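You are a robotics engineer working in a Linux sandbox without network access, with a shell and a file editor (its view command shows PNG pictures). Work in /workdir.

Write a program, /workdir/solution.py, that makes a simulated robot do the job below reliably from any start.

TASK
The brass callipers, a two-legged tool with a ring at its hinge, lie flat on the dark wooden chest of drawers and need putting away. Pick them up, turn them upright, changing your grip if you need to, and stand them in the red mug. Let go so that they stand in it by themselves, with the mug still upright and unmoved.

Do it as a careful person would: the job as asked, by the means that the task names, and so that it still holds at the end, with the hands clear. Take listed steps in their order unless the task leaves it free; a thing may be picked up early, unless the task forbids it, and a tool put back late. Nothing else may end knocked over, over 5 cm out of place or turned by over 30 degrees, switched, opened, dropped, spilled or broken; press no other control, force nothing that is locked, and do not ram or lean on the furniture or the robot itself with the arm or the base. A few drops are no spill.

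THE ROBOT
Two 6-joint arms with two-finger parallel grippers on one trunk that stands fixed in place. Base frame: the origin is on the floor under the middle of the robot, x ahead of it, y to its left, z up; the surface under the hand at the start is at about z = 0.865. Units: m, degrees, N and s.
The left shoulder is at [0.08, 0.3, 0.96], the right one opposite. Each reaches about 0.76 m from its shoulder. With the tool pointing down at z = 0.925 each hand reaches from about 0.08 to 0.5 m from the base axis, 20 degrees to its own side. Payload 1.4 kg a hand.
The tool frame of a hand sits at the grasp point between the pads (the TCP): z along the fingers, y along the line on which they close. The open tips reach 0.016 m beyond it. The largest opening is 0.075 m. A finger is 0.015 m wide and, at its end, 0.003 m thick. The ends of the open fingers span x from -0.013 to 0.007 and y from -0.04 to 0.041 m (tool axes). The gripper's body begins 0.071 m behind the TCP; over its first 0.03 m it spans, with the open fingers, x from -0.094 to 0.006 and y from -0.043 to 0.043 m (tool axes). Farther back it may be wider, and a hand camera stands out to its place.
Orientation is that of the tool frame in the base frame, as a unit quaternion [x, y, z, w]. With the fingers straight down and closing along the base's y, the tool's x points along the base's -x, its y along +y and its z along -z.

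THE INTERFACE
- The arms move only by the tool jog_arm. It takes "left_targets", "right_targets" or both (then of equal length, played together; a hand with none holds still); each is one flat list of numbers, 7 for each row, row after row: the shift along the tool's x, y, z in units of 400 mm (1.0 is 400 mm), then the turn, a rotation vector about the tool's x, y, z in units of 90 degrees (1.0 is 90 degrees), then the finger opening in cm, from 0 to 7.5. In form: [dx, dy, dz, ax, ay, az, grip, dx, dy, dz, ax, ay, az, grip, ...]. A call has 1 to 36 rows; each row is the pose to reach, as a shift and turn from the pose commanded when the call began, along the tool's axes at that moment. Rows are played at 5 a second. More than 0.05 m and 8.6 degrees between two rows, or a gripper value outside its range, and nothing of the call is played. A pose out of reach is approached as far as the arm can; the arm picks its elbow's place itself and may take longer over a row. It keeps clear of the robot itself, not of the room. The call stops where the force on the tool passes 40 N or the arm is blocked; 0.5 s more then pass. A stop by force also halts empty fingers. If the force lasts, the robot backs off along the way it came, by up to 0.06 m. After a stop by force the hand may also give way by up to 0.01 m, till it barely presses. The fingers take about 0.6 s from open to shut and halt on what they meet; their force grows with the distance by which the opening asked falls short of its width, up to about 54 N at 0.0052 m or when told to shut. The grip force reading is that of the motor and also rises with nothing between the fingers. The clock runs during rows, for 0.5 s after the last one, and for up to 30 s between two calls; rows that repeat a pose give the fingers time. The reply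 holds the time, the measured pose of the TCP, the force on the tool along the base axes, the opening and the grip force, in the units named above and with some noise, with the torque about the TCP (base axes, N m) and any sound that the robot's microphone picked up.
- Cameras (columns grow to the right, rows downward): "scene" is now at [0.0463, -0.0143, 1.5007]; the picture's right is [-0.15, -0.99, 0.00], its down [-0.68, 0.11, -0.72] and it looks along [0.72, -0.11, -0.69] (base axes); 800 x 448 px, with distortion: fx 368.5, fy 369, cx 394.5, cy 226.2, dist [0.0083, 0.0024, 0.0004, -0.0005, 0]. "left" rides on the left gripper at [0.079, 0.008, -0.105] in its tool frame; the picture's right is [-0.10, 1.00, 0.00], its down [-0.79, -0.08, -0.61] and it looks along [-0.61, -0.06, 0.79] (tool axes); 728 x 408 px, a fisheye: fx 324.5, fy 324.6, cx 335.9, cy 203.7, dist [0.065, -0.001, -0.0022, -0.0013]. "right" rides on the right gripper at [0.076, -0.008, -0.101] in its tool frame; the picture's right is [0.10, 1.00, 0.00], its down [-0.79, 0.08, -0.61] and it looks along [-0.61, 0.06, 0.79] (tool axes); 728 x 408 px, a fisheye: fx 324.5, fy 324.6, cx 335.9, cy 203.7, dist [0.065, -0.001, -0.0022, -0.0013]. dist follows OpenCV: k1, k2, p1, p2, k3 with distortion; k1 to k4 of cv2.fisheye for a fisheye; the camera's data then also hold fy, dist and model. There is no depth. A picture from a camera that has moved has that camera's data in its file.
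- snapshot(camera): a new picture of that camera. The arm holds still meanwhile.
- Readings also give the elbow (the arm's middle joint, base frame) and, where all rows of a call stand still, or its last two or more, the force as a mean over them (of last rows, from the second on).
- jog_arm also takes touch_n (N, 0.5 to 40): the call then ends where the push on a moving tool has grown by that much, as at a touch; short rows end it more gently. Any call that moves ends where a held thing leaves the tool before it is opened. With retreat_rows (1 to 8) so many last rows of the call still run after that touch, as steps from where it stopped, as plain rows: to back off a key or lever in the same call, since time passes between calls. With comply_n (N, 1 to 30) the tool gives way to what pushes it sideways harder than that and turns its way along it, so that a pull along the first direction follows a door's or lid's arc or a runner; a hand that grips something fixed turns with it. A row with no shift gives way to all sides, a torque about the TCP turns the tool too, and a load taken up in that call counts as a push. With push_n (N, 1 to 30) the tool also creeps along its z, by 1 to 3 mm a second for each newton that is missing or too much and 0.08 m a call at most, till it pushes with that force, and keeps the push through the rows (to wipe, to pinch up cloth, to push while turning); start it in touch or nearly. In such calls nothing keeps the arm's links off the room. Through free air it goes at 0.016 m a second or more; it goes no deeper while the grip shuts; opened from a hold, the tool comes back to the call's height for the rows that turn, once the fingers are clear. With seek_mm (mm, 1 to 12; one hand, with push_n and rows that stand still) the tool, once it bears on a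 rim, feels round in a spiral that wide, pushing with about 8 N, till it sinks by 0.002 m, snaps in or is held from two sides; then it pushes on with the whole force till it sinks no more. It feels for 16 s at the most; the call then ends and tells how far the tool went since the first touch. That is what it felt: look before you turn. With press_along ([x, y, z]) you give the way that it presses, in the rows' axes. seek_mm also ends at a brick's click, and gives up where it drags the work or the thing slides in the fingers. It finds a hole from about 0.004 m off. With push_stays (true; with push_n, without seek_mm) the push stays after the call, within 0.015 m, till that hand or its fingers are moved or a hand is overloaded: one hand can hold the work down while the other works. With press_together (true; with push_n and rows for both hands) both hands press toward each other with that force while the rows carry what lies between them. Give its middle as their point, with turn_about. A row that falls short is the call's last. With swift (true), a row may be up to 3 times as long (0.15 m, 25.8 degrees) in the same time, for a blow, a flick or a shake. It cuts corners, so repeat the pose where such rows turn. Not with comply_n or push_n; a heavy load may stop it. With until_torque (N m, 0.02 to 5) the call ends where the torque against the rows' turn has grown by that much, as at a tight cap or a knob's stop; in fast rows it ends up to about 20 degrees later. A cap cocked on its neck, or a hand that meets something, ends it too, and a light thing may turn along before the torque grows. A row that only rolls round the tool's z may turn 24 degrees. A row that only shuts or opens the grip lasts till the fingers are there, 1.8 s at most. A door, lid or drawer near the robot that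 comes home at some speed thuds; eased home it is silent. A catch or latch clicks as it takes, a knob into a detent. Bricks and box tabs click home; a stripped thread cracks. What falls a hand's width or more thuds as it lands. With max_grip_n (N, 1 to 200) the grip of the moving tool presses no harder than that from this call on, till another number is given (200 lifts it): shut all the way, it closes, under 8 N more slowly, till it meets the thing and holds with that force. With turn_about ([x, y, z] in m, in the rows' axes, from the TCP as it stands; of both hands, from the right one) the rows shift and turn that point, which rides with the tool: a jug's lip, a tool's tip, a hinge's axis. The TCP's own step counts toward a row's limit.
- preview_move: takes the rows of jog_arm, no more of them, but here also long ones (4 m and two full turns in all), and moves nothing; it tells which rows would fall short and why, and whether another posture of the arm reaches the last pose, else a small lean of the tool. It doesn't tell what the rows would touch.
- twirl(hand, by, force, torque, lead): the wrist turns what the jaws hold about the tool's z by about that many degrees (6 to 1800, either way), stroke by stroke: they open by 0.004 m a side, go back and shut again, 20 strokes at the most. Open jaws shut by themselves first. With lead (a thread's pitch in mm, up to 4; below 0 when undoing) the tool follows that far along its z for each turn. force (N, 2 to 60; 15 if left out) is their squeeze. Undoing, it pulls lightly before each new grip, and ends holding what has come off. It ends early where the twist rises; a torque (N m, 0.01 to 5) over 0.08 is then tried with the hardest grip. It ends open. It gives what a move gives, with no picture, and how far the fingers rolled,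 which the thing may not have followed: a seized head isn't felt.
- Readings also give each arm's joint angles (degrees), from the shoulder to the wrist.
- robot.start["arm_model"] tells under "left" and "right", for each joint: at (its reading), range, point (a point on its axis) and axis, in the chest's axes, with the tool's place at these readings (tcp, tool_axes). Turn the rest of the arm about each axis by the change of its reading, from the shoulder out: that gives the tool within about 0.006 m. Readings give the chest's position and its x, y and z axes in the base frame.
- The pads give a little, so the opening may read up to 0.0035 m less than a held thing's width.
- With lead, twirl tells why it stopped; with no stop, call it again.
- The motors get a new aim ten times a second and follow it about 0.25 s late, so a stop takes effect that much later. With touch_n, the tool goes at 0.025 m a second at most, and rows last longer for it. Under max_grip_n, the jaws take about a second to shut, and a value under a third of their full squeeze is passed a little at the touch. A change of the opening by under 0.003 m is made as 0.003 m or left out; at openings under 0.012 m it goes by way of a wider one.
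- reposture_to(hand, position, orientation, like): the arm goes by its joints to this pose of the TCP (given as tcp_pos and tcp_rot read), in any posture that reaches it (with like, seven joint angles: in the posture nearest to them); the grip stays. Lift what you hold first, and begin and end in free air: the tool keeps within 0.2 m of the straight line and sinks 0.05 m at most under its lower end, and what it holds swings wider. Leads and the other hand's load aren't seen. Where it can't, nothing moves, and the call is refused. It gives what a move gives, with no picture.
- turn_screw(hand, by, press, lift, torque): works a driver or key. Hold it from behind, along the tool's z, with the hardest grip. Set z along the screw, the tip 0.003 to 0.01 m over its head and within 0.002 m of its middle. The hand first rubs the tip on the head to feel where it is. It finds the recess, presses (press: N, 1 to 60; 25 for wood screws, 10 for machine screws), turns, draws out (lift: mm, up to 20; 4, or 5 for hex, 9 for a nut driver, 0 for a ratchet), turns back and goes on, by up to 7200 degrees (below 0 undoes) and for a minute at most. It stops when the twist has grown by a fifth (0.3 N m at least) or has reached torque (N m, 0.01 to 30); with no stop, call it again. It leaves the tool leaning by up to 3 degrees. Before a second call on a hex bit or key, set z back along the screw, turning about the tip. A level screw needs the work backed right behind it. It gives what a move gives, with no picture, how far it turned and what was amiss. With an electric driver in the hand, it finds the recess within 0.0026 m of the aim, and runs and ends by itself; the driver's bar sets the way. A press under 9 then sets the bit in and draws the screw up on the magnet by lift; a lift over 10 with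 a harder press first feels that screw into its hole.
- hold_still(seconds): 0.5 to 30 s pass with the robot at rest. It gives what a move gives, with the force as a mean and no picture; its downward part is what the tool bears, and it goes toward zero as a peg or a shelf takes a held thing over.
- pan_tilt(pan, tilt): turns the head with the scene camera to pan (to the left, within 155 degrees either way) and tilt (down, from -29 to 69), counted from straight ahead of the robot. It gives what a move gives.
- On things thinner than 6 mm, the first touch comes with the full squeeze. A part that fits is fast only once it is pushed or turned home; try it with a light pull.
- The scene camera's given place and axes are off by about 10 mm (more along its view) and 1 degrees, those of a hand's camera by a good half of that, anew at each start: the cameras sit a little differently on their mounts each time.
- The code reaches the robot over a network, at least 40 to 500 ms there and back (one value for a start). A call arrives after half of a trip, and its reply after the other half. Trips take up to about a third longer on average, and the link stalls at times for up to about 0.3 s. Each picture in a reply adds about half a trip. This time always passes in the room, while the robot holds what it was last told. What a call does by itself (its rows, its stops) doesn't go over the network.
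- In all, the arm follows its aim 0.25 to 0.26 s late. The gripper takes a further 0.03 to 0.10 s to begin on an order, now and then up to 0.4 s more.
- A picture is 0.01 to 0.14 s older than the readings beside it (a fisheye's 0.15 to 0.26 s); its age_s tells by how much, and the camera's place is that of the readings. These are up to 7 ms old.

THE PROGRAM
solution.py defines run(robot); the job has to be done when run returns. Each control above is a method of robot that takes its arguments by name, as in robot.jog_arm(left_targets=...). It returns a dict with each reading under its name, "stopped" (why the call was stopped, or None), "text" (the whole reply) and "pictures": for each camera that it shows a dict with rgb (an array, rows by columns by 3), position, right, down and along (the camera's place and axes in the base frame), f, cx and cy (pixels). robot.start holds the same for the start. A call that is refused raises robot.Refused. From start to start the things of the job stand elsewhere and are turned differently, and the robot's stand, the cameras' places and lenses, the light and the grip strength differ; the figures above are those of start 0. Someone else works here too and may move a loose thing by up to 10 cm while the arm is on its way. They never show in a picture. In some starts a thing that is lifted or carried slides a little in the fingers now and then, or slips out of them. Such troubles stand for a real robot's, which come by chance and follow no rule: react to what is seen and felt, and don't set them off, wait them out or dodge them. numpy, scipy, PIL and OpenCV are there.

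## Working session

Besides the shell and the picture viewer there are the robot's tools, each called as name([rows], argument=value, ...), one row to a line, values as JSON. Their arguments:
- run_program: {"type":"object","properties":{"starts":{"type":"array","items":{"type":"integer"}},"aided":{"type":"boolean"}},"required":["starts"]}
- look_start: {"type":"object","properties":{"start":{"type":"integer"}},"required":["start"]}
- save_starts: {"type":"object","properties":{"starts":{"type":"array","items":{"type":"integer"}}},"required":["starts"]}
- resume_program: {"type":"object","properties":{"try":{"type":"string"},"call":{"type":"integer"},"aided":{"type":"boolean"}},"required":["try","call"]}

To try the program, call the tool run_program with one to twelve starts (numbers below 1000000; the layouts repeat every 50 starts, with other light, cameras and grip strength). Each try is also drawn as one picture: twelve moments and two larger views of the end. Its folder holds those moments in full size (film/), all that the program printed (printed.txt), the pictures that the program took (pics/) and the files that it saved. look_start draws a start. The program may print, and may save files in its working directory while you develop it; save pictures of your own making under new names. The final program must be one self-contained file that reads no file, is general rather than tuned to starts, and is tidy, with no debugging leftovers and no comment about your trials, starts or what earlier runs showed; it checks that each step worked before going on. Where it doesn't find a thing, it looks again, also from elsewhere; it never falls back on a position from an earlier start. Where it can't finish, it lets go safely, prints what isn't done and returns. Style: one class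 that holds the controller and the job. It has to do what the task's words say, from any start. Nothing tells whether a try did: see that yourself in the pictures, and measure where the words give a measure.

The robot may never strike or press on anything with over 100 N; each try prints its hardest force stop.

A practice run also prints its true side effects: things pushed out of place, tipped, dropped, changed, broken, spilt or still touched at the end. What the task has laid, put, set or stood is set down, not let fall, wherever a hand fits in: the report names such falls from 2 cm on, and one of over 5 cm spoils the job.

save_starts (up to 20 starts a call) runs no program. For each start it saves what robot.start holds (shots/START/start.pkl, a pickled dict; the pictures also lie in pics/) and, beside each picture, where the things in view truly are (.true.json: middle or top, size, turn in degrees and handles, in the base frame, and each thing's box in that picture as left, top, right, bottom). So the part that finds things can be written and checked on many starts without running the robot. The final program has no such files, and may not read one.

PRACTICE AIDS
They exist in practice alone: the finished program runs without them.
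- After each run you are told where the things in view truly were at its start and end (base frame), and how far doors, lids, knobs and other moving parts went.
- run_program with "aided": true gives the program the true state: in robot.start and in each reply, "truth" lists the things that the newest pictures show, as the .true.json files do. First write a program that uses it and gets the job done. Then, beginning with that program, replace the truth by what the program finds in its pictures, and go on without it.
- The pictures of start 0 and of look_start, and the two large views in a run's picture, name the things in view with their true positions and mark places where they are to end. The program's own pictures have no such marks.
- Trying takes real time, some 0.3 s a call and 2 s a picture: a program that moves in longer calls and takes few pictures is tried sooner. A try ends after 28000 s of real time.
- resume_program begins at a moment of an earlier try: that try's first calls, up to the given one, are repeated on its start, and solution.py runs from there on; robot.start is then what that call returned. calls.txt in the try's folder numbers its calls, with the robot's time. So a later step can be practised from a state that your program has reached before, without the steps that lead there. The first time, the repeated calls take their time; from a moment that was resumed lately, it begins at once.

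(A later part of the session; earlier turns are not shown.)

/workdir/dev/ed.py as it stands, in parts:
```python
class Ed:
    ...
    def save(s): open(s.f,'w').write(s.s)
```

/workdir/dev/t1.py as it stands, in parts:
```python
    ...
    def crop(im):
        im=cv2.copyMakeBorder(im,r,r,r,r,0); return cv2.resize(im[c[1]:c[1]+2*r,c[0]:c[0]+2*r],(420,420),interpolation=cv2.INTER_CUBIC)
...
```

run_program(starts=[742,744,784,746,722,710,709,743,728,716])

```text
start 742: the program ran to its end; ended at 272 s after 130 calls; force stops 0; side effects: none; picture: runs/047_start742/film.png
truly, at the start (base frame, m): brass map callipers middle [0.573, -0.02, 0.872], turned -90.0 degrees; red mug top [0.471, 0.087, 0.872], turned 25.0 degrees; magnifying glass middle [0.49, -0.22, 0.874], turned -90.0 degrees; wax tin middle [0.48, -0.42, 0.876], turned -90.0 degrees; plan chest paper drawer middle [0.528, -0.19, 0.754], slid to 0.0 (shut 0.0, open 0.344); duster middle [0.48, -0.55, 0.88]; polishing pad middle [0.63, -0.42, 0.88]; mug middle [0.487, 0.095, 0.912], turned 25.0 degrees; plan chest prints drawer middle [0.528, -0.19, 0.632], slid to 0.0 (shut 0.0, open 0.344); book middle [0.602, 0.403, 0.9], turned -90.0 degrees; book middle [0.606, 0.432, 0.901], turned -90.0 degrees; book middle [0.612, 0.493, 0.911], turned -90.0 degrees; book middle [0.63, 0.463, 0.918], turned -90.0 degrees; wax drawer middle [0.726, -0.3, 1.071], slid to -0.0 (shut 0.0, open 0.104); book middle [0.607, 0.547, 0.893], turned -90.0 degrees; book middle [0.635, 0.519, 0.914], turned -90.0 degrees
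truly, at the end (base frame, m): brass map callipers middle [0.481, 0.112, 0.956], turned -21.0 degrees; red mug top [0.471, 0.087, 0.872], turned 25.0 degrees; wax tin middle [0.48, -0.42, 0.876], turned -90.0 degrees; magnifying glass middle [0.49, -0.22, 0.874], turned -90.0 degrees; duster middle [0.48, -0.55, 0.88]; mug middle [0.487, 0.094, 0.912], turned 25.0 degrees; book middle [0.602, 0.403, 0.9], turned -90.0 degrees; book middle [0.606, 0.432, 0.901], turned -90.0 degrees; book middle [0.612, 0.493, 0.911], turned -90.0 degrees; polishing pad middle [0.63, -0.42, 0.88]; book middle [0.63, 0.463, 0.918], turned -90.0 degrees; plan chest paper drawer middle [0.528, -0.19, 0.754], slid to 0.0 (shut 0.0, open 0.344); book middle [0.607, 0.547, 0.893], turned -90.0 degrees; book middle [0.635, 0.519, 0.914], turned -90.0 degrees; book middle [0.61, 0.573, 0.891], turned -90.0 degrees; book middle [0.625, 0.591, 0.911], turned -90.0 degrees
truly, parts that move: plan chest paper drawer slides from 0 (shut) to 344 (open) mm: 0 at the start, 0 to 0 on the way, 0 at the end; plan chest prints drawer slides from 0 (shut) to 344 (open) mm: 0 at the start, 0 to 0 on the way, 0 at the end; wax drawer slides from 0 (shut) to 104 (open) mm: -0 at the start, -0 to -0 on the way, -0 at the end; cord drawer slides from 0 (shut) to 104 (open) mm: -0 at the start, -0 to -0 on the way, -0 at the end; thread drawer slides from 0 (shut) to 104 (open) mm: 0 at the start, 0 to 0 on the way, 0 at the end; corners drawer slides from 0 (shut) to 104 (open) mm: -0 at the start, -0 to -0 on the way, -0 at the end; chalk drawer slides from 0 (shut) to 104 (open) mm: -0 at the start, -0 to -0 on the way, -0 at the end; plan chest railways drawer slides from 0 (shut) to 344 (open) mm: 0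 at the start, 0 to 0 on the way, 0 at the end
Setback: the callipers are not where they were seen
The callipers stand in the mug.

start 744: the program ran to its end; ended at 174 s after 103 calls; force stops 0; side effects: none; picture: runs/047_start744/film.png
truly, at the start (base frame, m): brass map callipers middle [0.573, -0.07, 0.872], turned -90.0 degrees; red mug top [0.566, 0.177, 0.872], turned -99.0 degrees; magnifying glass middle [0.49, -0.27, 0.874], turned -90.0 degrees; wax tin middle [0.48, -0.47, 0.876], turned -90.0 degrees; plan chest paper drawer middle [0.528, -0.24, 0.754], slid to 0.0 (shut 0.0, open 0.344); mug middle [0.563, 0.159, 0.912], turned -99.0 degrees; book middle [0.602, 0.353, 0.9], turned -90.0 degrees; book middle [0.606, 0.382, 0.901], turned -90.0 degrees; book middle [0.612, 0.443, 0.911], turned -90.0 degrees; book middle [0.63, 0.413, 0.918], turned -90.0 degrees; polishing pad middle [0.63, -0.47, 0.88]; book middle [0.607, 0.497, 0.893], turned -90.0 degrees; plan chest prints drawer middle [0.528, -0.24, 0.632], slid to 0.0 (shut 0.0, open 0.344); book middle [0.635, 0.469, 0.914], turned -90.0 degrees; duster middle [0.48, -0.6, 0.88]; book middle [0.61, 0.523, 0.891], turned -90.0 degrees
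truly, at the end (base frame, m): brass map callipers middle [0.593, 0.175, 0.956], turned -92.0 degrees; red mug top [0.566, 0.177, 0.872], turned -99.0 degrees; magnifying glass middle [0.49, -0.27, 0.874], turned -90.0 degrees; wax tin middle [0.48, -0.47, 0.876], turned -90.0 degrees; duster middle [0.48, -0.6, 0.88]; book middle [0.602, 0.353, 0.9], turned -90.0 degrees; book middle [0.606, 0.382, 0.901], turned -90.0 degrees; mug middle [0.563, 0.159, 0.912], turned -99.0 degrees; book middle [0.612, 0.443, 0.911], turned -90.0 degrees; plan chest paper drawer middle [0.528, -0.24, 0.754], slid to 0.0 (shut 0.0, open 0.344); book middle [0.63, 0.413, 0.918], turned -90.0 degrees; book middle [0.607, 0.497, 0.893], turned -90.0 degrees; polishing pad middle [0.63, -0.47, 0.88]; book middle [0.61, 0.523, 0.891], turned -90.0 degrees; book middle [0.635, 0.469, 0.914], turned -90.0 degrees; book middle [0.613, 0.557, 0.901], turned -90.0 degrees
truly, parts that move: plan chest paper drawer slides from 0 (shut) to 344 (open) mm: 0 at the start, 0 to 0 on the way, 0 at the end; plan chest prints drawer slides from 0 (shut) to 344 (open) mm: 0 at the start, 0 to 0 on the way, 0 at the end; wax drawer slides from 0 (shut) to 104 (open) mm: -0 at the start, -0 to -0 on the way, -0 at the end; thread drawer slides from 0 (shut) to 104 (open) mm: 0 at the start, 0 to 0 on the way, 0 at the end; corners drawer slides from 0 (shut) to 104 (open) mm: -0 at the start, -0 to -0 on the way, -0 at the end; chalk drawer slides from 0 (shut) to 104 (open) mm: -0 at the start, -0 to -0 on the way, -0 at the end
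The callipers stand in the mug.

start 784: the program ran to its end; ended at 168 s after 107 calls; force stops 0; side effects: none; picture: runs/047_start784/film.png
truly, at the start (base frame, m): brass map callipers middle [0.573, -0.07, 0.872], turned -90.0 degrees; red mug top [0.411, -0.003, 0.872], turned 95.0 degrees; magnifying glass middle [0.49, -0.27, 0.874], turned -90.0 degrees; wax tin middle [0.48, -0.47, 0.876], turned -90.0 degrees; plan chest paper drawer middle [0.528, -0.24, 0.754], slid to 0.0 (shut 0.0, open 0.344); book middle [0.602, 0.353, 0.9], turned -90.0 degrees; book middle [0.606, 0.382, 0.901], turned -90.0 degrees; book middle [0.612, 0.443, 0.911], turned -90.0 degrees; book middle [0.63, 0.413, 0.918], turned -90.0 degrees; polishing pad middle [0.63, -0.47, 0.88]; book middle [0.607, 0.497, 0.893], turned -90.0 degrees; book middle [0.635, 0.469, 0.914], turned -90.0 degrees; mug middle [0.409, 0.015, 0.912], turned 95.0 degrees; plan chest prints drawer middle [0.528, -0.24, 0.632], slid to 0.0 (shut 0.0, open 0.344); duster middle [0.48, -0.6, 0.88]; book middle [0.61, 0.523, 0.891], turned -90.0 degrees
truly, at the end (base frame, m): brass map callipers middle [0.429, 0.016, 0.956], turned -44.0 degrees; red mug top [0.411, -0.003, 0.872], turned 95.0 degrees; magnifying glass middle [0.49, -0.27, 0.874], turned -90.0 degrees; wax tin middle [0.48, -0.47, 0.876], turned -90.0 degrees; duster middle [0.48, -0.6, 0.88]; book middle [0.602, 0.353, 0.9], turned -90.0 degrees; book middle [0.606, 0.382, 0.901], turned -90.0 degrees; plan chest paper drawer middle [0.528, -0.24, 0.754], slid to 0.0 (shut 0.0, open 0.344); book middle [0.612, 0.443, 0.911], turned -90.0 degrees; book middle [0.63, 0.413, 0.918], turned -90.0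 degrees; mug middle [0.409, 0.015, 0.912], turned 95.0 degrees; book middle [0.607, 0.497, 0.893], turned -90.0 degrees; book middle [0.61, 0.523, 0.891], turned -90.0 degrees; book middle [0.635, 0.469, 0.914], turned -90.0 degrees; polishing pad middle [0.63, -0.47, 0.88]; book middle [0.613, 0.557, 0.901], turned -90.0 degrees
truly, parts that move: plan chest paper drawer slides from 0 (shut) to 344 (open) mm: 0 at the start, 0 to 0 on the way, 0 at the end; plan chest prints drawer slides from 0 (shut) to 344 (open) mm: 0 at the start, 0 to 0 on the way, 0 at the end; wax drawer slides from 0 (shut) to 104 (open) mm: -0 at the start, -0 to -0 on the way, -0 at the end; thread drawer slides from 0 (shut) to 104 (open) mm: 0 at the start, 0 to 0 on the way, 0 at the end; corners drawer slides from 0 (shut) to 104 (open) mm: -0 at the start, -0 to -0 on the way, -0 at the end; chalk drawer slides from 0 (shut) to 104 (open) mm: -0 at the start, -0 to -0 on the way, -0 at the end; plan chest railways drawer slides from 0 (shut) to 344 (open) mm: 0 at the start, 0 to 0 on the way, 0 at the end; screws drawer slides from 0 (shut) to 104 (open) mm: 0 at the start, 0 to 0 on the way, 0 at the end
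Setback: the callipers have been moved
The callipers stand in the mug.

start 746: the program ran to its end; ended at 226 s after 130 calls; force stops 0; side effects: none; picture: runs/047_start746/film.png
truly, at the start (base frame, m): brass map callipers middle [0.523, -0.02, 0.872], turned -90.0 degrees; red mug top [0.418, 0.109, 0.872], turned 172.0 degrees; magnifying glass middle [0.44, -0.22, 0.874], turned -90.0 degrees; wax tin middle [0.43, -0.42, 0.876], turned -90.0 degrees; mug middle [0.4, 0.111, 0.912], turned 172.0 degrees; plan chest paper drawer middle [0.478, -0.19, 0.754], slid to 0.0 (shut 0.0, open 0.344); book middle [0.552, 0.403, 0.9], turned -90.0 degrees; duster middle [0.43, -0.55, 0.88]; book middle [0.556, 0.432, 0.901], turned -90.0 degrees; polishing pad middle [0.58, -0.42, 0.88]; book middle [0.58, 0.463, 0.918], turned -90.0 degrees; book middle [0.562, 0.493, 0.911], turned -90.0 degrees; plan chest prints drawer middle [0.478, -0.19, 0.632], slid to 0.0 (shut 0.0, open 0.344); book middle [0.557, 0.547, 0.893], turned -90.0 degrees; book middle [0.585, 0.519, 0.914], turned -90.0 degrees; book middle [0.56, 0.573, 0.891], turned -90.0 degrees
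truly, at the end (base frame, m): brass map callipers middle [0.419, 0.136, 0.956], turned -2.0 degrees; red mug top [0.418, 0.109, 0.872], turned 172.0 degrees; wax tin middle [0.43, -0.42, 0.876], turned -90.0 degrees; magnifying glass middle [0.44, -0.22, 0.874], turned -90.0 degrees; duster middle [0.43, -0.55, 0.88]; mug middle [0.4, 0.111, 0.912], turned 172.0 degrees; book middle [0.552, 0.403, 0.9], turned -90.0 degrees; book middle [0.556, 0.432, 0.901], turned -90.0 degrees; book middle [0.562, 0.493, 0.911], turned -90.0 degrees; book middle [0.58, 0.463, 0.918], turned -90.0 degrees; polishing pad middle [0.58, -0.42, 0.88]; plan chest paper drawer middle [0.478, -0.19, 0.754], slid to 0.0 (shut 0.0, open 0.344); book middle [0.557, 0.547, 0.893], turned -90.0 degrees; book middle [0.585, 0.519, 0.914], turned -90.0 degrees; book middle [0.56, 0.573, 0.891], turned -90.0 degrees; book middle [0.575, 0.591, 0.911], turned -90.0 degrees
truly, parts that move: plan chest paper drawer slides from 0 (shut) to 344 (open) mm: 0 at the start, 0 to 0 on the way, 0 at the end; plan chest prints drawer slides from 0 (shut) to 344 (open) mm: 0 at the start, 0 to 0 on the way, 0 at the end; wax drawer slides from 0 (shut) to 104 (open) mm: -0 at the start, -0 to -0 on the way, -0 at the end; cord drawer slides from 0 (shut) to 104 (open) mm: -0 at the start, -0 to -0 on the way, -0 at the end; thread drawer slides from 0 (shut) to 104 (open) mm: 0 at the start, 0 to 0 on the way, 0 at the end; corners drawer slides from 0 (shut) to 104 (open) mm: -0 at the start, -0 to -0 on the way, -0 at the end; chalk drawer slides from 0 (shut) to 104 (open) mm: -0 at the start, -0 to -0 on the way, -0 at the end; screws drawer slides from 0 (shut) to 104 (open) mm: 0 at the start,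 0 to 0 on the way, 0 at the end
Setback: stopped in row 5 (right hand): the held thing left the tool; the commanded pose is now the measured one
The callipers stand in the mug.

start 722: the program ran to its end; ended at 211 s after 111 calls; force stops 0; side effects: none; picture: runs/047_start722/film.png
truly, at the start (base frame, m): brass map callipers middle [0.623, -0.07, 0.872], turned -90.0 degrees; mug middle [0.46, 0.178, 0.912], turned -101.0 degrees; magnifying glass middle [0.54, -0.27, 0.874], turned -90.0 degrees; wax tin middle [0.53, -0.47, 0.876], turned -90.0 degrees; plan chest paper drawer middle [0.578, -0.24, 0.754], slid to 0.0 (shut 0.0, open 0.344); book middle [0.652, 0.353, 0.9], turned -90.0 degrees; book middle [0.656, 0.382, 0.901], turned -90.0 degrees; book middle [0.662, 0.443, 0.911], turned -90.0 degrees; book middle [0.68, 0.413, 0.918], turned -90.0 degrees; plan chest prints drawer middle [0.578, -0.24, 0.632], slid to 0.0 (shut 0.0, open 0.344); book middle [0.657, 0.497, 0.893], turned -90.0 degrees; duster middle [0.53, -0.6, 0.88]; polishing pad middle [0.68, -0.47, 0.88]; book middle [0.685, 0.469, 0.914], turned -90.0 degrees; book middle [0.66, 0.523, 0.891], turned -90.0 degrees; book middle [0.675, 0.541, 0.911], turned -90.0 degrees
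truly, at the end (base frame, m): brass map callipers middle [0.488, 0.208, 0.956], turned -63.0 degrees; red mug top [0.464, 0.196, 0.872], turned -101.0 degrees; mug middle [0.46, 0.178, 0.912], turned -101.0 degrees; magnifying glass middle [0.54, -0.27, 0.874], turned -90.0 degrees; wax tin middle [0.53, -0.47, 0.876], turned -90.0 degrees; duster middle [0.53, -0.6, 0.88]; book middle [0.652, 0.353, 0.9], turned -90.0 degrees; book middle [0.656, 0.382, 0.901], turned -90.0 degrees; plan chest paper drawer middle [0.578, -0.24, 0.754], slid to 0.0 (shut 0.0, open 0.344); book middle [0.662, 0.443, 0.911], turned -90.0 degrees; book middle [0.68, 0.413, 0.918], turned -90.0 degrees; book middle [0.657, 0.497, 0.893], turned -90.0 degrees
truly, parts that move: plan chest paper drawer slides from 0 (shut) to 344 (open) mm: 0 at the start, 0 to 0 on the way, 0 at the end; plan chest prints drawer slides from 0 (shut) to 344 (open) mm: 0 at the start, 0 to 0 on the way, 0 at the end; plan chest railways drawer slides from 0 (shut) to 344 (open) mm: 0 at the start, 0 to 0 on the way, 0 at the end; wax drawer slides from 0 (shut) to 104 (open) mm: -0 at the start, -0 to -0 on the way, -0 at the end; thread drawer slides from 0 (shut) to 104 (open) mm: 0 at the start, 0 to 0 on the way, 0 at the end; cord drawer slides from 0 (shut) to 104 (open) mm: -0 at the start, -0 to -0 on the way, -0 at the end; corners drawer slides from 0 (shut) to 104 (open) mm: -0 at the start, -0 to -0 on the way, -0 at the end; chalk drawer slides from 0 (shut) to 104 (open) mm: -0 at the start, -0 to -0 on the way, -0 at the end
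Setback: the callipers have been moved
The callipers stand in the mug.

start 710: the program ran to its end; ended at 222 s after 107 calls; force stops 0; side effects: none; picture: runs/047_start710/film.png
truly, at the start (base frame, m): brass map callipers middle [0.573, -0.02, 0.872], turned -90.0 degrees; red mug top [0.492, 0.163, 0.872], turned -4.0 degrees; magnifying glass middle [0.49, -0.22, 0.874], turned -90.0 degrees; wax tin middle [0.48, -0.42, 0.876], turned -90.0 degrees; plan chest paper drawer middle [0.528, -0.19, 0.754], slid to 0.0 (shut 0.0, open 0.344); mug middle [0.51, 0.162, 0.912], turned -4.0 degrees; duster middle [0.48, -0.55, 0.88]; polishing pad middle [0.63, -0.42, 0.88]; plan chest prints drawer middle [0.528, -0.19, 0.632], slid to 0.0 (shut 0.0, open 0.344); book middle [0.602, 0.403, 0.9], turned -90.0 degrees; book middle [0.606, 0.432, 0.901], turned -90.0 degrees; book middle [0.612, 0.493, 0.911], turned -90.0 degrees; book middle [0.63, 0.463, 0.918], turned -90.0 degrees; wax drawer middle [0.726, -0.3, 1.071], slid to -0.0 (shut 0.0, open 0.104); book middle [0.607, 0.547, 0.893], turned -90.0 degrees; book middle [0.635, 0.519, 0.914], turned -90.0 degrees
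truly, at the end (base frame, m): brass map callipers middle [0.497, 0.189, 0.956], turned -11.0 degrees; red mug top [0.492, 0.163, 0.872], turned -4.0 degrees; wax tin middle [0.48, -0.42, 0.876], turned -90.0 degrees; magnifying glass middle [0.49, -0.22, 0.874], turned -90.0 degrees; duster middle [0.48, -0.55, 0.88]; mug middle [0.51, 0.162, 0.912], turned -4.0 degrees; book middle [0.602, 0.403, 0.9], turned -90.0 degrees; book middle [0.606, 0.432, 0.901], turned -90.0 degrees; book middle [0.612, 0.493, 0.911], turned -90.0 degrees; polishing pad middle [0.63, -0.42, 0.88]; book middle [0.63, 0.463, 0.918], turned -90.0 degrees; plan chest paper drawer middle [0.528, -0.19, 0.754], slid to 0.0 (shut 0.0, open 0.344); book middle [0.607, 0.547, 0.893], turned -90.0 degrees; book middle [0.635, 0.519, 0.914], turned -90.0 degrees; book middle [0.61, 0.573, 0.891], turned -90.0 degrees; book middle [0.625, 0.591, 0.911], turned -90.0 degrees
truly, parts that move: plan chest paper drawer slides from 0 (shut) to 344 (open) mm: 0 at the start, 0 to 0 on the way, 0 at the end; plan chest prints drawer slides from 0 (shut) to 344 (open) mm: 0 at the start, 0 to 0 on the way, 0 at the end; wax drawer slides from 0 (shut) to 104 (open) mm: -0 at the start, -0 to -0 on the way, -0 at the end; cord drawer slides from 0 (shut) to 104 (open) mm: -0 at the start, -0 to -0 on the way, -0 at the end; thread drawer slides from 0 (shut) to 104 (open) mm: 0 at the start, 0 to 0 on the way, 0 at the end; corners drawer slides from 0 (shut) to 104 (open) mm: -0 at the start, -0 to -0 on the way, -0 at the end; chalk drawer slides from 0 (shut) to 104 (open) mm: -0 at the start, -0 to -0 on the way, -0 at the end; plan chest railways drawer slides from 0 (shut) to 344 (open) mm: 0 at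 the start, 0 to 0 on the way, 0 at the end
The callipers stand in the mug.

start 709: the program ran to its end; ended at 233 s after 145 calls; force stops 0; side effects: none; picture: runs/047_start709/film.png
truly, at the start (base frame, m): brass map callipers middle [0.623, -0.07, 0.872], turned -90.0 degrees; red mug top [0.493, 0.176, 0.872], turned 36.0 degrees; magnifying glass middle [0.54, -0.27, 0.874], turned -90.0 degrees; mug middle [0.507, 0.187, 0.912], turned 36.0 degrees; wax tin middle [0.53, -0.47, 0.876], turned -90.0 degrees; plan chest paper drawer middle [0.578, -0.24, 0.754], slid to 0.0 (shut 0.0, open 0.344); book middle [0.652, 0.353, 0.9], turned -90.0 degrees; book middle [0.656, 0.382, 0.901], turned -90.0 degrees; book middle [0.662, 0.443, 0.911], turned -90.0 degrees; book middle [0.68, 0.413, 0.918], turned -90.0 degrees; plan chest prints drawer middle [0.578, -0.24, 0.632], slid to 0.0 (shut 0.0, open 0.344); book middle [0.657, 0.497, 0.893], turned -90.0 degrees; duster middle [0.53, -0.6, 0.88]; polishing pad middle [0.68, -0.47, 0.88]; book middle [0.685, 0.469, 0.914], turned -90.0 degrees; book middle [0.66, 0.523, 0.891], turned -90.0 degrees
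truly, at the end (base frame, m): brass map callipers middle [0.498, 0.202, 0.956], turned -9.0 degrees; red mug top [0.493, 0.176, 0.872], turned 36.0 degrees; mug middle [0.507, 0.186, 0.912], turned 36.0 degrees; magnifying glass middle [0.54, -0.27, 0.874], turned -90.0 degrees; wax tin middle [0.53, -0.47, 0.876], turned -90.0 degrees; duster middle [0.53, -0.6, 0.88]; book middle [0.652, 0.353, 0.9], turned -90.0 degrees; book middle [0.656, 0.382, 0.901], turned -90.0 degrees; plan chest paper drawer middle [0.578, -0.24, 0.754], slid to 0.0 (shut 0.0, open 0.344); book middle [0.662, 0.443, 0.911], turned -90.0 degrees; book middle [0.68, 0.413, 0.918], turned -90.0 degrees; book middle [0.657, 0.497, 0.893], turned -90.0 degrees
truly, parts that move: plan chest paper drawer slides from 0 (shut) to 344 (open) mm: 0 at the start, 0 to 0 on the way, 0 at the end; plan chest prints drawer slides from 0 (shut) to 344 (open) mm: 0 at the start, 0 to 0 on the way, 0 at the end; plan chest railways drawer slides from 0 (shut) to 344 (open) mm: 0 at the start, 0 to 0 on the way, 0 at the end; wax drawer slides from 0 (shut) to 104 (open) mm: -0 at the start, -0 to -0 on the way, -0 at the end; thread drawer slides from 0 (shut) to 104 (open) mm: 0 at the start, 0 to 0 on the way, 0 at the end; corners drawer slides from 0 (shut) to 104 (open) mm: -0 at the start, -0 to -0 on the way, -0 at the end; screws drawer slides from 0 (shut) to 104 (open) mm: 0 at the start, 0 to 0 on the way, 0 at the end; chalk drawer slides from 0 (shut) to 104 (open) mm: -0 at the start, -0 to -0 on the way, -0 at the end
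Setback: the callipers have been moved
The callipers stand in the mug.

start 743: the program ran to its end; ended at 243 s after 112 calls; force stops 0; side effects: none; picture: runs/047_start743/film.png
truly, at the start (base frame, m): brass map callipers middle [0.523, -0.12, 0.872], turned -90.0 degrees; red mug top [0.425, 0.124, 0.872], turned -163.0 degrees; magnifying glass middle [0.44, -0.32, 0.874], turned -90.0 degrees; mug middle [0.408, 0.119, 0.912], turned -163.0 degrees; plan chest paper drawer middle [0.478, -0.29, 0.754], slid to 0.0 (shut 0.0, open 0.344); book middle [0.552, 0.303, 0.9], turned -90.0 degrees; book middle [0.556, 0.332, 0.901], turned -90.0 degrees; wax tin middle [0.43, -0.52, 0.876], turned -90.0 degrees; book middle [0.562, 0.393, 0.911], turned -90.0 degrees; book middle [0.58, 0.363, 0.918], turned -90.0 degrees; book middle [0.557, 0.447, 0.893], turned -90.0 degrees; book middle [0.585, 0.419, 0.914], turned -90.0 degrees; plan chest prints drawer middle [0.478, -0.29, 0.632], slid to 0.0 (shut 0.0, open 0.344); book middle [0.56, 0.473, 0.891], turned -90.0 degrees; book middle [0.575, 0.491, 0.911], turned -90.0 degrees; book middle [0.563, 0.507, 0.901], turned -90.0 degrees
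truly, at the end (base frame, m): brass map callipers middle [0.42, 0.15, 0.956], turned 9.0 degrees; red mug top [0.425, 0.124, 0.872], turned -163.0 degrees; magnifying glass middle [0.44, -0.32, 0.874], turned -90.0 degrees; wax tin middle [0.43, -0.52, 0.876], turned -90.0 degrees; mug middle [0.408, 0.119, 0.912], turned -163.0 degrees; book middle [0.552, 0.303, 0.9], turned -90.0 degrees; book middle [0.556, 0.332, 0.901], turned -90.0 degrees; book middle [0.562, 0.393, 0.911], turned -90.0 degrees; plan chest paper drawer middle [0.478, -0.29, 0.754], slid to 0.0 (shut 0.0, open 0.344); book middle [0.557, 0.447, 0.893], turned -90.0 degrees; book middle [0.58, 0.363, 0.918], turned -90.0 degrees; book middle [0.56, 0.473, 0.891], turned -90.0 degrees; book middle [0.585, 0.419, 0.914], turned -90.0 degrees; book middle [0.563, 0.507, 0.901], turned -90.0 degrees; book middle [0.575, 0.491, 0.911], turned -90.0 degrees; duster middle [0.43, -0.65, 0.88]
truly, parts that move: plan chest paper drawer slides from 0 (shut) to 344 (open) mm: 0 at the start, 0 to 0 on the way, 0 at the end; plan chest prints drawer slides from 0 (shut) to 344 (open) mm: 0 at the start, 0 to 0 on the way, 0 at the end; thread drawer slides from 0 (shut) to 104 (open) mm: 0 at the start, 0 to 0 on the way, 0 at the end; corners drawer slides from 0 (shut) to 104 (open) mm: -0 at the start, -0 to -0 on the way, -0 at the end; wax drawer slides from 0 (shut) to 104 (open) mm: -0 at the start, -0 to -0 on the way, -0 at the end; chalk drawer slides from 0 (shut) to 104 (open) mm: -0 at the start, -0 to -0 on the way, -0 at the end; screws drawer slides from 0 (shut) to 104 (open) mm: 0 at the start, 0 to 0 on the way, 0 at the end
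The callipers stand in the mug.

start 728: the program ran to its end; ended at 172 s after 91 calls; force stops 0; side effects: none; picture: runs/047_start728/film.png
truly, at the start (base frame, m): brass map callipers middle [0.523, -0.07, 0.872], turned -90.0 degrees; red mug top [0.463, 0.174, 0.872], turned -22.0 degrees; magnifying glass middle [0.44, -0.27, 0.874], turned -90.0 degrees; mug middle [0.48, 0.167, 0.912], turned -22.0 degrees; wax tin middle [0.43, -0.47, 0.876], turned -90.0 degrees; plan chest paper drawer middle [0.478, -0.24, 0.754], slid to 0.0 (shut 0.0, open 0.344); book middle [0.552, 0.353, 0.9], turned -90.0 degrees; book middle [0.556, 0.382, 0.901], turned -90.0 degrees; book middle [0.562, 0.443, 0.911], turned -90.0 degrees; book middle [0.58, 0.413, 0.918], turned -90.0 degrees; plan chest prints drawer middle [0.478, -0.24, 0.632], slid to 0.0 (shut 0.0, open 0.344); book middle [0.557, 0.497, 0.893], turned -90.0 degrees; polishing pad middle [0.58, -0.47, 0.88]; duster middle [0.43, -0.6, 0.88]; book middle [0.585, 0.469, 0.914], turned -90.0 degrees; book middle [0.56, 0.523, 0.891], turned -90.0 degrees
truly, at the end (base frame, m): brass map callipers middle [0.476, 0.197, 0.956], turned -31.0 degrees; red mug top [0.463, 0.174, 0.872], turned -22.0 degrees; magnifying glass middle [0.44, -0.27, 0.874], turned -90.0 degrees; wax tin middle [0.43, -0.47, 0.876], turned -90.0 degrees; mug middle [0.479, 0.167, 0.912], turned -22.0 degrees; book middle [0.552, 0.353, 0.9], turned -90.0 degrees; book middle [0.556, 0.382, 0.901], turned -90.0 degrees; duster middle [0.43, -0.6, 0.88]; book middle [0.562, 0.443, 0.911], turned -90.0 degrees; book middle [0.58, 0.413, 0.918], turned -90.0 degrees; plan chest paper drawer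 middle [0.478, -0.24, 0.754], slid to 0.0 (shut 0.0, open 0.344); book middle [0.557, 0.497, 0.893], turned -90.0 degrees; book middle [0.585, 0.469, 0.914], turned -90.0 degrees; book middle [0.56, 0.523, 0.891], turned -90.0 degrees; polishing pad middle [0.58, -0.47, 0.88]; book middle [0.575, 0.541, 0.911], turned -90.0 degrees
truly, parts that move: plan chest paper drawer slides from 0 (shut) to 344 (open) mm: 0 at the start, 0 to 0 on the way, 0 at the end; plan chest prints drawer slides from 0 (shut) to 344 (open) mm: 0 at the start, 0 to 0 on the way, 0 at the end; thread drawer slides from 0 (shut) to 104 (open) mm: 0 at the start, 0 to 0 on the way, 0 at the end; corners drawer slides from 0 (shut) to 104 (open) mm: -0 at the start, -0 to -0 on the way, -0 at the end; wax drawer slides from 0 (shut) to 104 (open) mm: -0 at the start, -0 to -0 on the way, -0 at the end; chalk drawer slides from 0 (shut) to 104 (open) mm: -0 at the start, -0 to -0 on the way, -0 at the end; screws drawer slides from 0 (shut) to 104 (open) mm: 0 at the start, 0 to 0 on the way, 0 at the end
The callipers stand in the mug.

start 716: the program ran to its end; ended at 164 s after 101 calls; force stops 0; side effects: none; picture: runs/047_start716/film.png
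truly, at the start (base frame, m): brass map callipers middle [0.573, -0.07, 0.872], turned -90.0 degrees; red mug top [0.462, 0.031, 0.872], turned 108.0 degrees; magnifying glass middle [0.49, -0.27, 0.874], turned -90.0 degrees; wax tin middle [0.48, -0.47, 0.876], turned -90.0 degrees; plan chest paper drawer middle [0.528, -0.24, 0.754], slid to 0.0 (shut 0.0, open 0.344); book middle [0.602, 0.353, 0.9], turned -90.0 degrees; book middle [0.606, 0.382, 0.901], turned -90.0 degrees; book middle [0.612, 0.443, 0.911], turned -90.0 degrees; book middle [0.63, 0.413, 0.918], turned -90.0 degrees; mug middle [0.456, 0.048, 0.912], turned 108.0 degrees; polishing pad middle [0.63, -0.47, 0.88]; book middle [0.607, 0.497, 0.893], turned -90.0 degrees; plan chest prints drawer middle [0.528, -0.24, 0.632], slid to 0.0 (shut 0.0, open 0.344); book middle [0.635, 0.469, 0.914], turned -90.0 degrees; book middle [0.61, 0.523, 0.891], turned -90.0 degrees; duster middle [0.48, -0.6, 0.88]
truly, at the end (base frame, m): brass map callipers middle [0.483, 0.047, 0.956], turned -54.0 degrees; red mug top [0.462, 0.031, 0.872], turned 109.0 degrees; magnifying glass middle [0.49, -0.27, 0.874], turned -90.0 degrees; wax tin middle [0.48, -0.47, 0.876], turned -90.0 degrees; duster middle [0.48, -0.6, 0.88]; book middle [0.602, 0.353, 0.9], turned -90.0 degrees; book middle [0.606, 0.382, 0.901], turned -90.0 degrees; book middle [0.612, 0.443, 0.911], turned -90.0 degrees; plan chest paper drawer middle [0.528, -0.24, 0.754], slid to 0.0 (shut 0.0, open 0.344); mug middle [0.456, 0.048, 0.912], turned 109.0 degrees; book middle [0.63, 0.413, 0.918], turned -90.0 degrees; book middle [0.607, 0.497, 0.893], turned -90.0 degrees; book middle [0.61, 0.523, 0.891], turned -90.0 degrees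; book middle [0.635, 0.469, 0.914], turned -90.0 degrees; polishing pad middle [0.63, -0.47, 0.88]; book middle [0.613, 0.557, 0.901], turned -90.0 degrees
truly, parts that move: plan chest paper drawer slides from 0 (shut) to 344 (open) mm: 0 at the start, 0 to 0 on the way, 0 at the end; plan chest prints drawer slides from 0 (shut) to 344 (open) mm: 0 at the start, 0 to 0 on the way, 0 at the end; wax drawer slides from 0 (shut) to 104 (open) mm: -0 at the start, -0 to -0 on the way, -0 at the end; thread drawer slides from 0 (shut) to 104 (open) mm: 0 at the start, 0 to 0 on the way, 0 at the end; corners drawer slides from 0 (shut) to 104 (open) mm: -0 at the start, -0 to -0 on the way, -0 at the end; chalk drawer slides from 0 (shut) to 104 (open) mm: -0 at the start, -0 to -0 on the way, -0 at the end; plan chest railways drawer slides from 0 (shut) to 344 (open) mm: 0 at the start, 0 to 0 on the way, 0 at the end; screws drawer slides from 0 (shut) to 104 (open) mm: 0 at the start, 0 to 0 on the way, 0 at the end
The callipers stand in the mug.
```

```bash
cd /workdir; cmp solution.py dev/final_v14.py && echo same; ls runs/047_start746 runs/047_start746/film | head -40; grep -n -i -B4 -A4 'left the tool' runs/047_start746/calls.txt | cut -c1-260; sed -n 1,3p runs/047_start746/calls.txt | cut -c1-200
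python3 - <<'E'
from PIL import Image, ImageDraw
import glob
S=[742,744,784,746,722,710,709,743,728,716]
W=Image.new('RGB',(5*330,2*330))
for i,s in enumerate(S):
    f=sorted(glob.glob(f'runs/047_start{s}/pics/*scene.png'))[-1]
    im=Image.open(f).convert('RGB').crop((200,70,420,290)).resize((330,330),Image.LANCZOS)
    ImageDraw.Draw(im).text((4,4),str(s),fill='yellow')
    W.paste(im,(i%5*330,i//5*330))
W.save('dev/ends047.png')
E
```

```text
same
runs/047_start746:
calls.txt
film
film.png
pics
printed.txt
solution.py

runs/047_start746/film:
00_0s.png
01_17s.png
02_31s.png
03_38s.png
04_75s.png
05_103s.png
06_118s.png
07_134s.png
08_158s.png
09_181s.png
10_213s.png
11_226s.png
1 1.8 s jog_arm
2 3.1 s jog_arm
3 3.9 s reposture_to
```

View /workdir/dev/ends047.png

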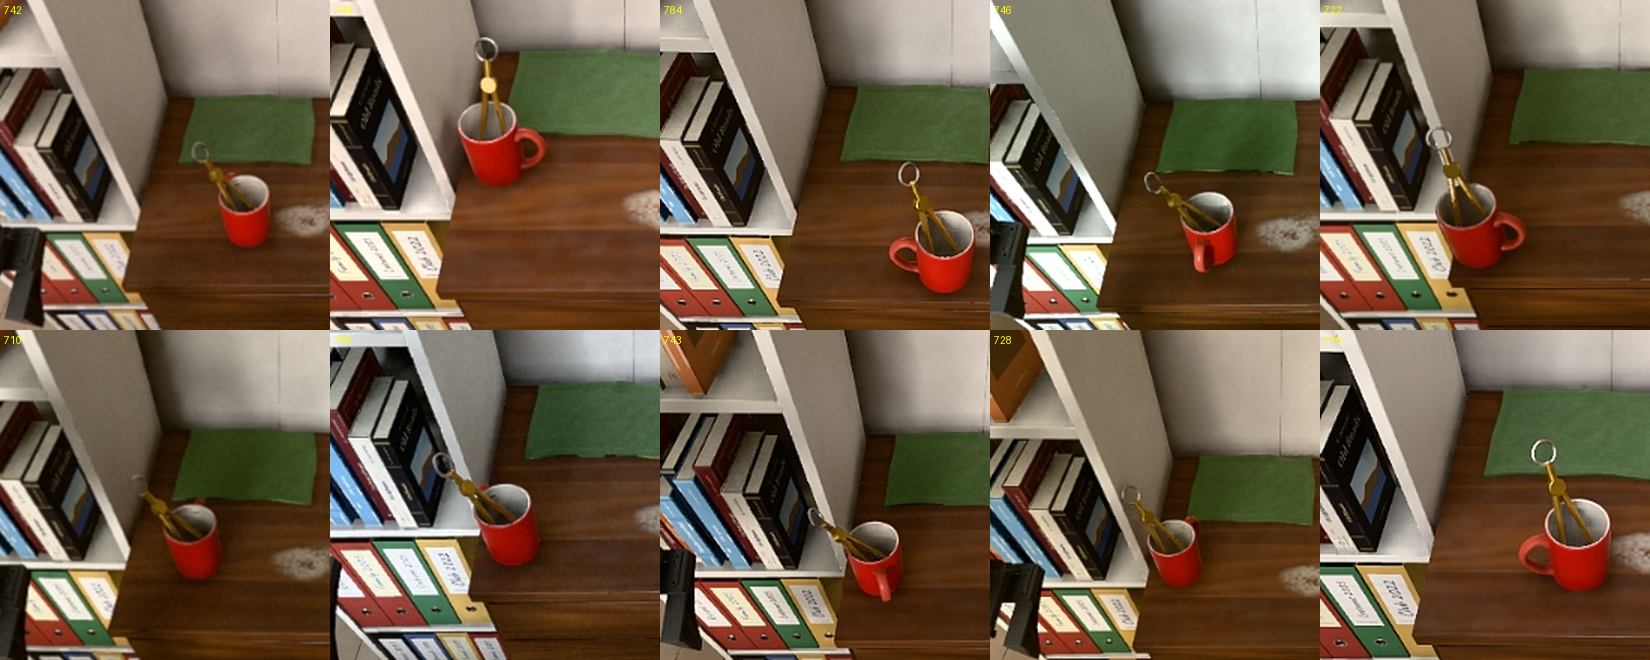

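View /workdir/runs/047_start746/film.png

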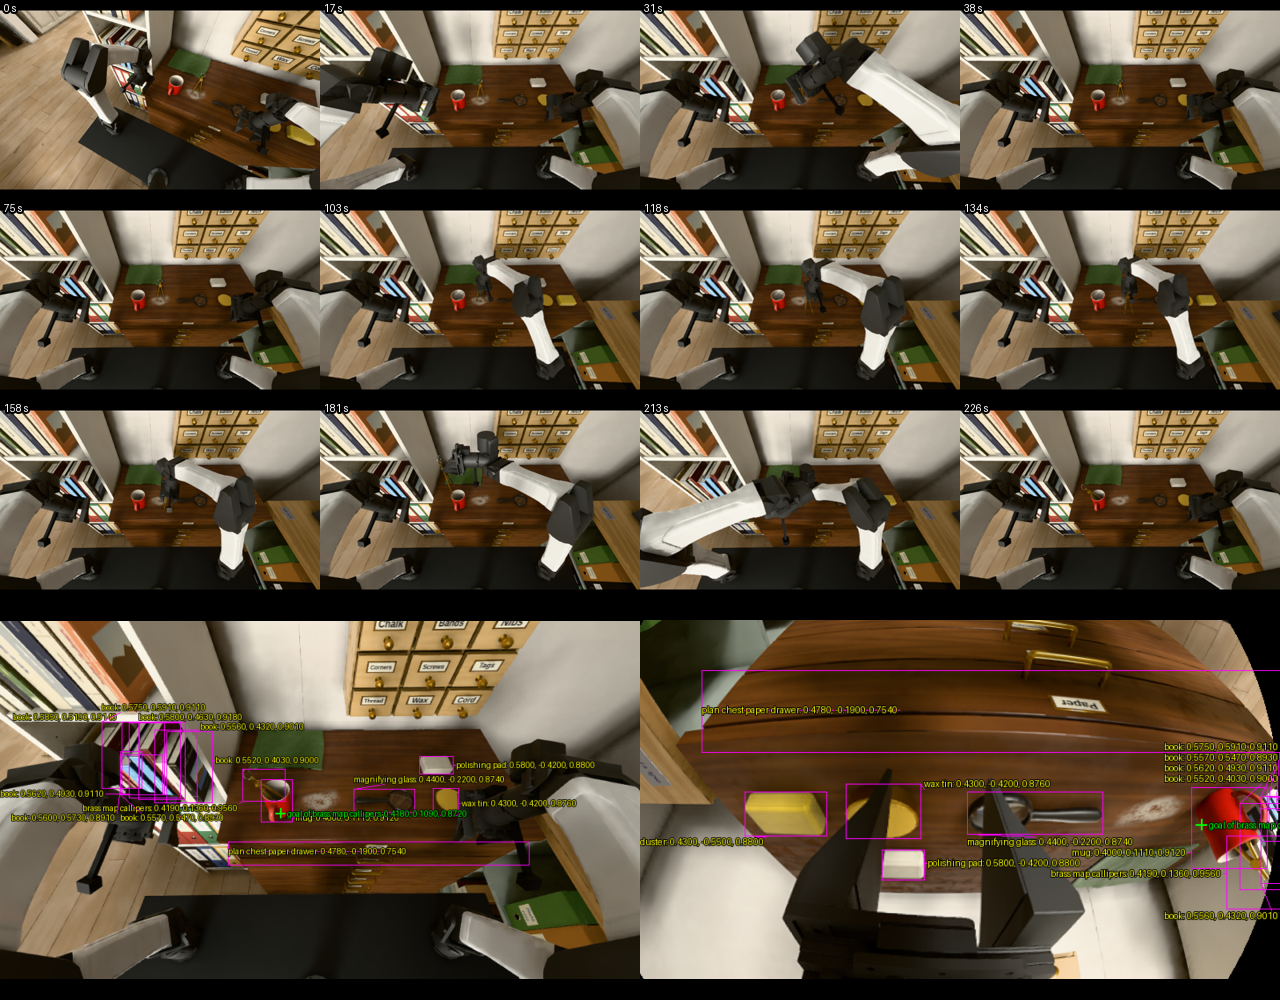

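```bash
cd /workdir; awk '$2>92 && $2<126' runs/047_start746/calls.txt | cut -c1-160; cat runs/047_start746/printed.txt; ls runs/047_start746/pics | grep png | tr '\n' ' '; cmp solution.py runs/047_start746/solution.py && echo "solution.py is the tested file"
```

```text
30 97.7 s jog_arm
31 98.8 s jog_arm
32 99.8 s jog_arm
33 100.0 s snapshot
34 101.0 s jog_arm
35 102.1 s jog_arm
36 103.2 s jog_arm
37 104.2 s jog_arm
38 105.3 s jog_arm
39 106.1 s jog_arm
40 108.2 s jog_arm
41 111.8 s jog_arm
42 112.9 s jog_arm
43 113.8 s jog_arm
44 115.2 s jog_arm
45 116.5 s jog_arm
46 117.8 s jog_arm
47 120.4 s jog_arm
48 121.3 s reposture_to
49 121.4 s snapshot
Setback: stopped in row 5 (right hand): the held thing left the tool; the commanded pose is now the measured one
The callipers stand in the mug.
000_left.png 000_right.png 000_scene.png 009_scene.png 012_scene.png 013_left.png 016_scene.png 019_scene.png 020_right.png 024_scene.png 027_scene.png 028_right.png 031_scene.png 033_scene.png 034_right.png 039_right.png 058_scene.png 060_scene.png 061_right.png 063_right.png 072_right.png 075_right.png 083_scene.png 085_scene.png 086_right.png 089_right.png 098_right.png 101_right.png 104_right.png 106_right.png 107_scene.png 109_left.png 111_left.png 114_right.png 115_scene.png 117_left.png 119_left.png 127_right.png 129_left.png 146_scene.png solution.py is the tested file
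```

```bash
cd /workdir; awk '$1>=18 && $1<=92{printf "%s:%s:%s  ",$1,$2,substr($4,1,4)}' runs/047_start746/calls.txt; echo; python3 - <<'E'
from PIL import Image, ImageDraw
names=['039_right','058_scene','063_right','072_right','075_right','083_scene','086_right','089_right','101_right']
W=Image.new('RGB',(3*520,3*292))
for i,n in enumerate(names):
    im=Image.open(f'runs/047_start746/pics/{n}.png').convert('RGB').resize((520,292))
    ImageDraw.Draw(im).text((4,4),n,fill='yellow'); W.paste(im,(i%3*520,i//3*292))
W.save('dev/slip746.png')
E
```

```text
18:36.6:jog_  19:37.5:repo  20:37.7:snap  21:69.9:jog_  22:70.0:snap  23:70.5:snap  24:73.8:jog_  25:74.7:repo  26:74.8:snap  27:79.1:jog_  28:79.3:snap  29:79.7:snap  30:97.7:jog_  31:98.8:jog_  32:99.8:jog_  33:100.0:snap  34:101.0:jog_  35:102.1:jog_  36:103.2:jog_  37:104.2:jog_  38:105.3:jog_  39:106.1:jog_  40:108.2:jog_  41:111.8:jog_  42:112.9:jog_  43:113.8:jog_  44:115.2:jog_  45:116.5:jog_  46:117.8:jog_  47:120.4:jog_  48:121.3:repo  49:121.4:snap  50:127.0:jog_  51:127.1:snap  52:127.6:snap  53:129.4:jog_  54:129.5:snap  55:130.6:jog_  56:131.7:jog_  57:132.8:jog_  58:133.9:jog_  59:134.9:jog_  60:136.0:jog_  61:136.8:jog_  62:137.0:snap  63:138.7:jog_  64:140.4:jog_  65:140.5:snap  66:143.1:jog_  67:144.0:jog_  68:145.5:jog_  69:146.8:jog_  70:149.7:jog_  71:150.5:repo  72:150.7:snap  73:157.7:jog_  74:157.8:snap  75:158.3:snap  76:160.1:jog_  77:161.1:jog_  78:161.3:snap  79:162.4:jog_  80:163.6:jog_  81:164.7:jog_  82:165.8:jog_  83:166.8:jog_  84:167.9:jog_  85:168.8:jog_  86:168.9:snap  87:170.8:jog_  88:172.5:jog_  89:172.7:snap  90:176.5:jog_  91:176.6:snap  92:180.6:jog_  
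```

View /workdir/dev/slip746.png

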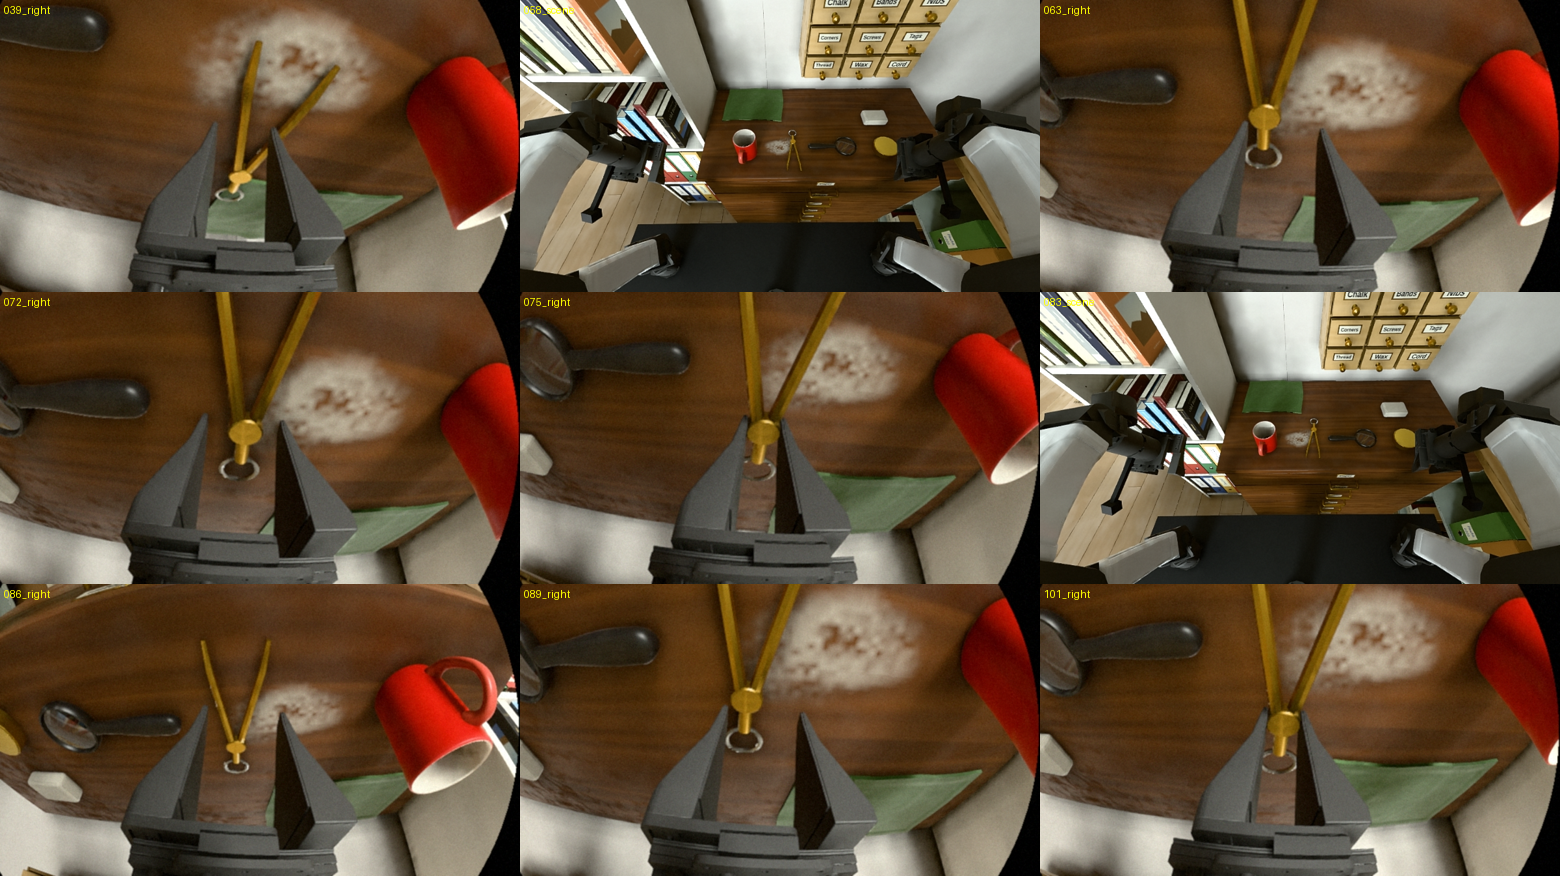

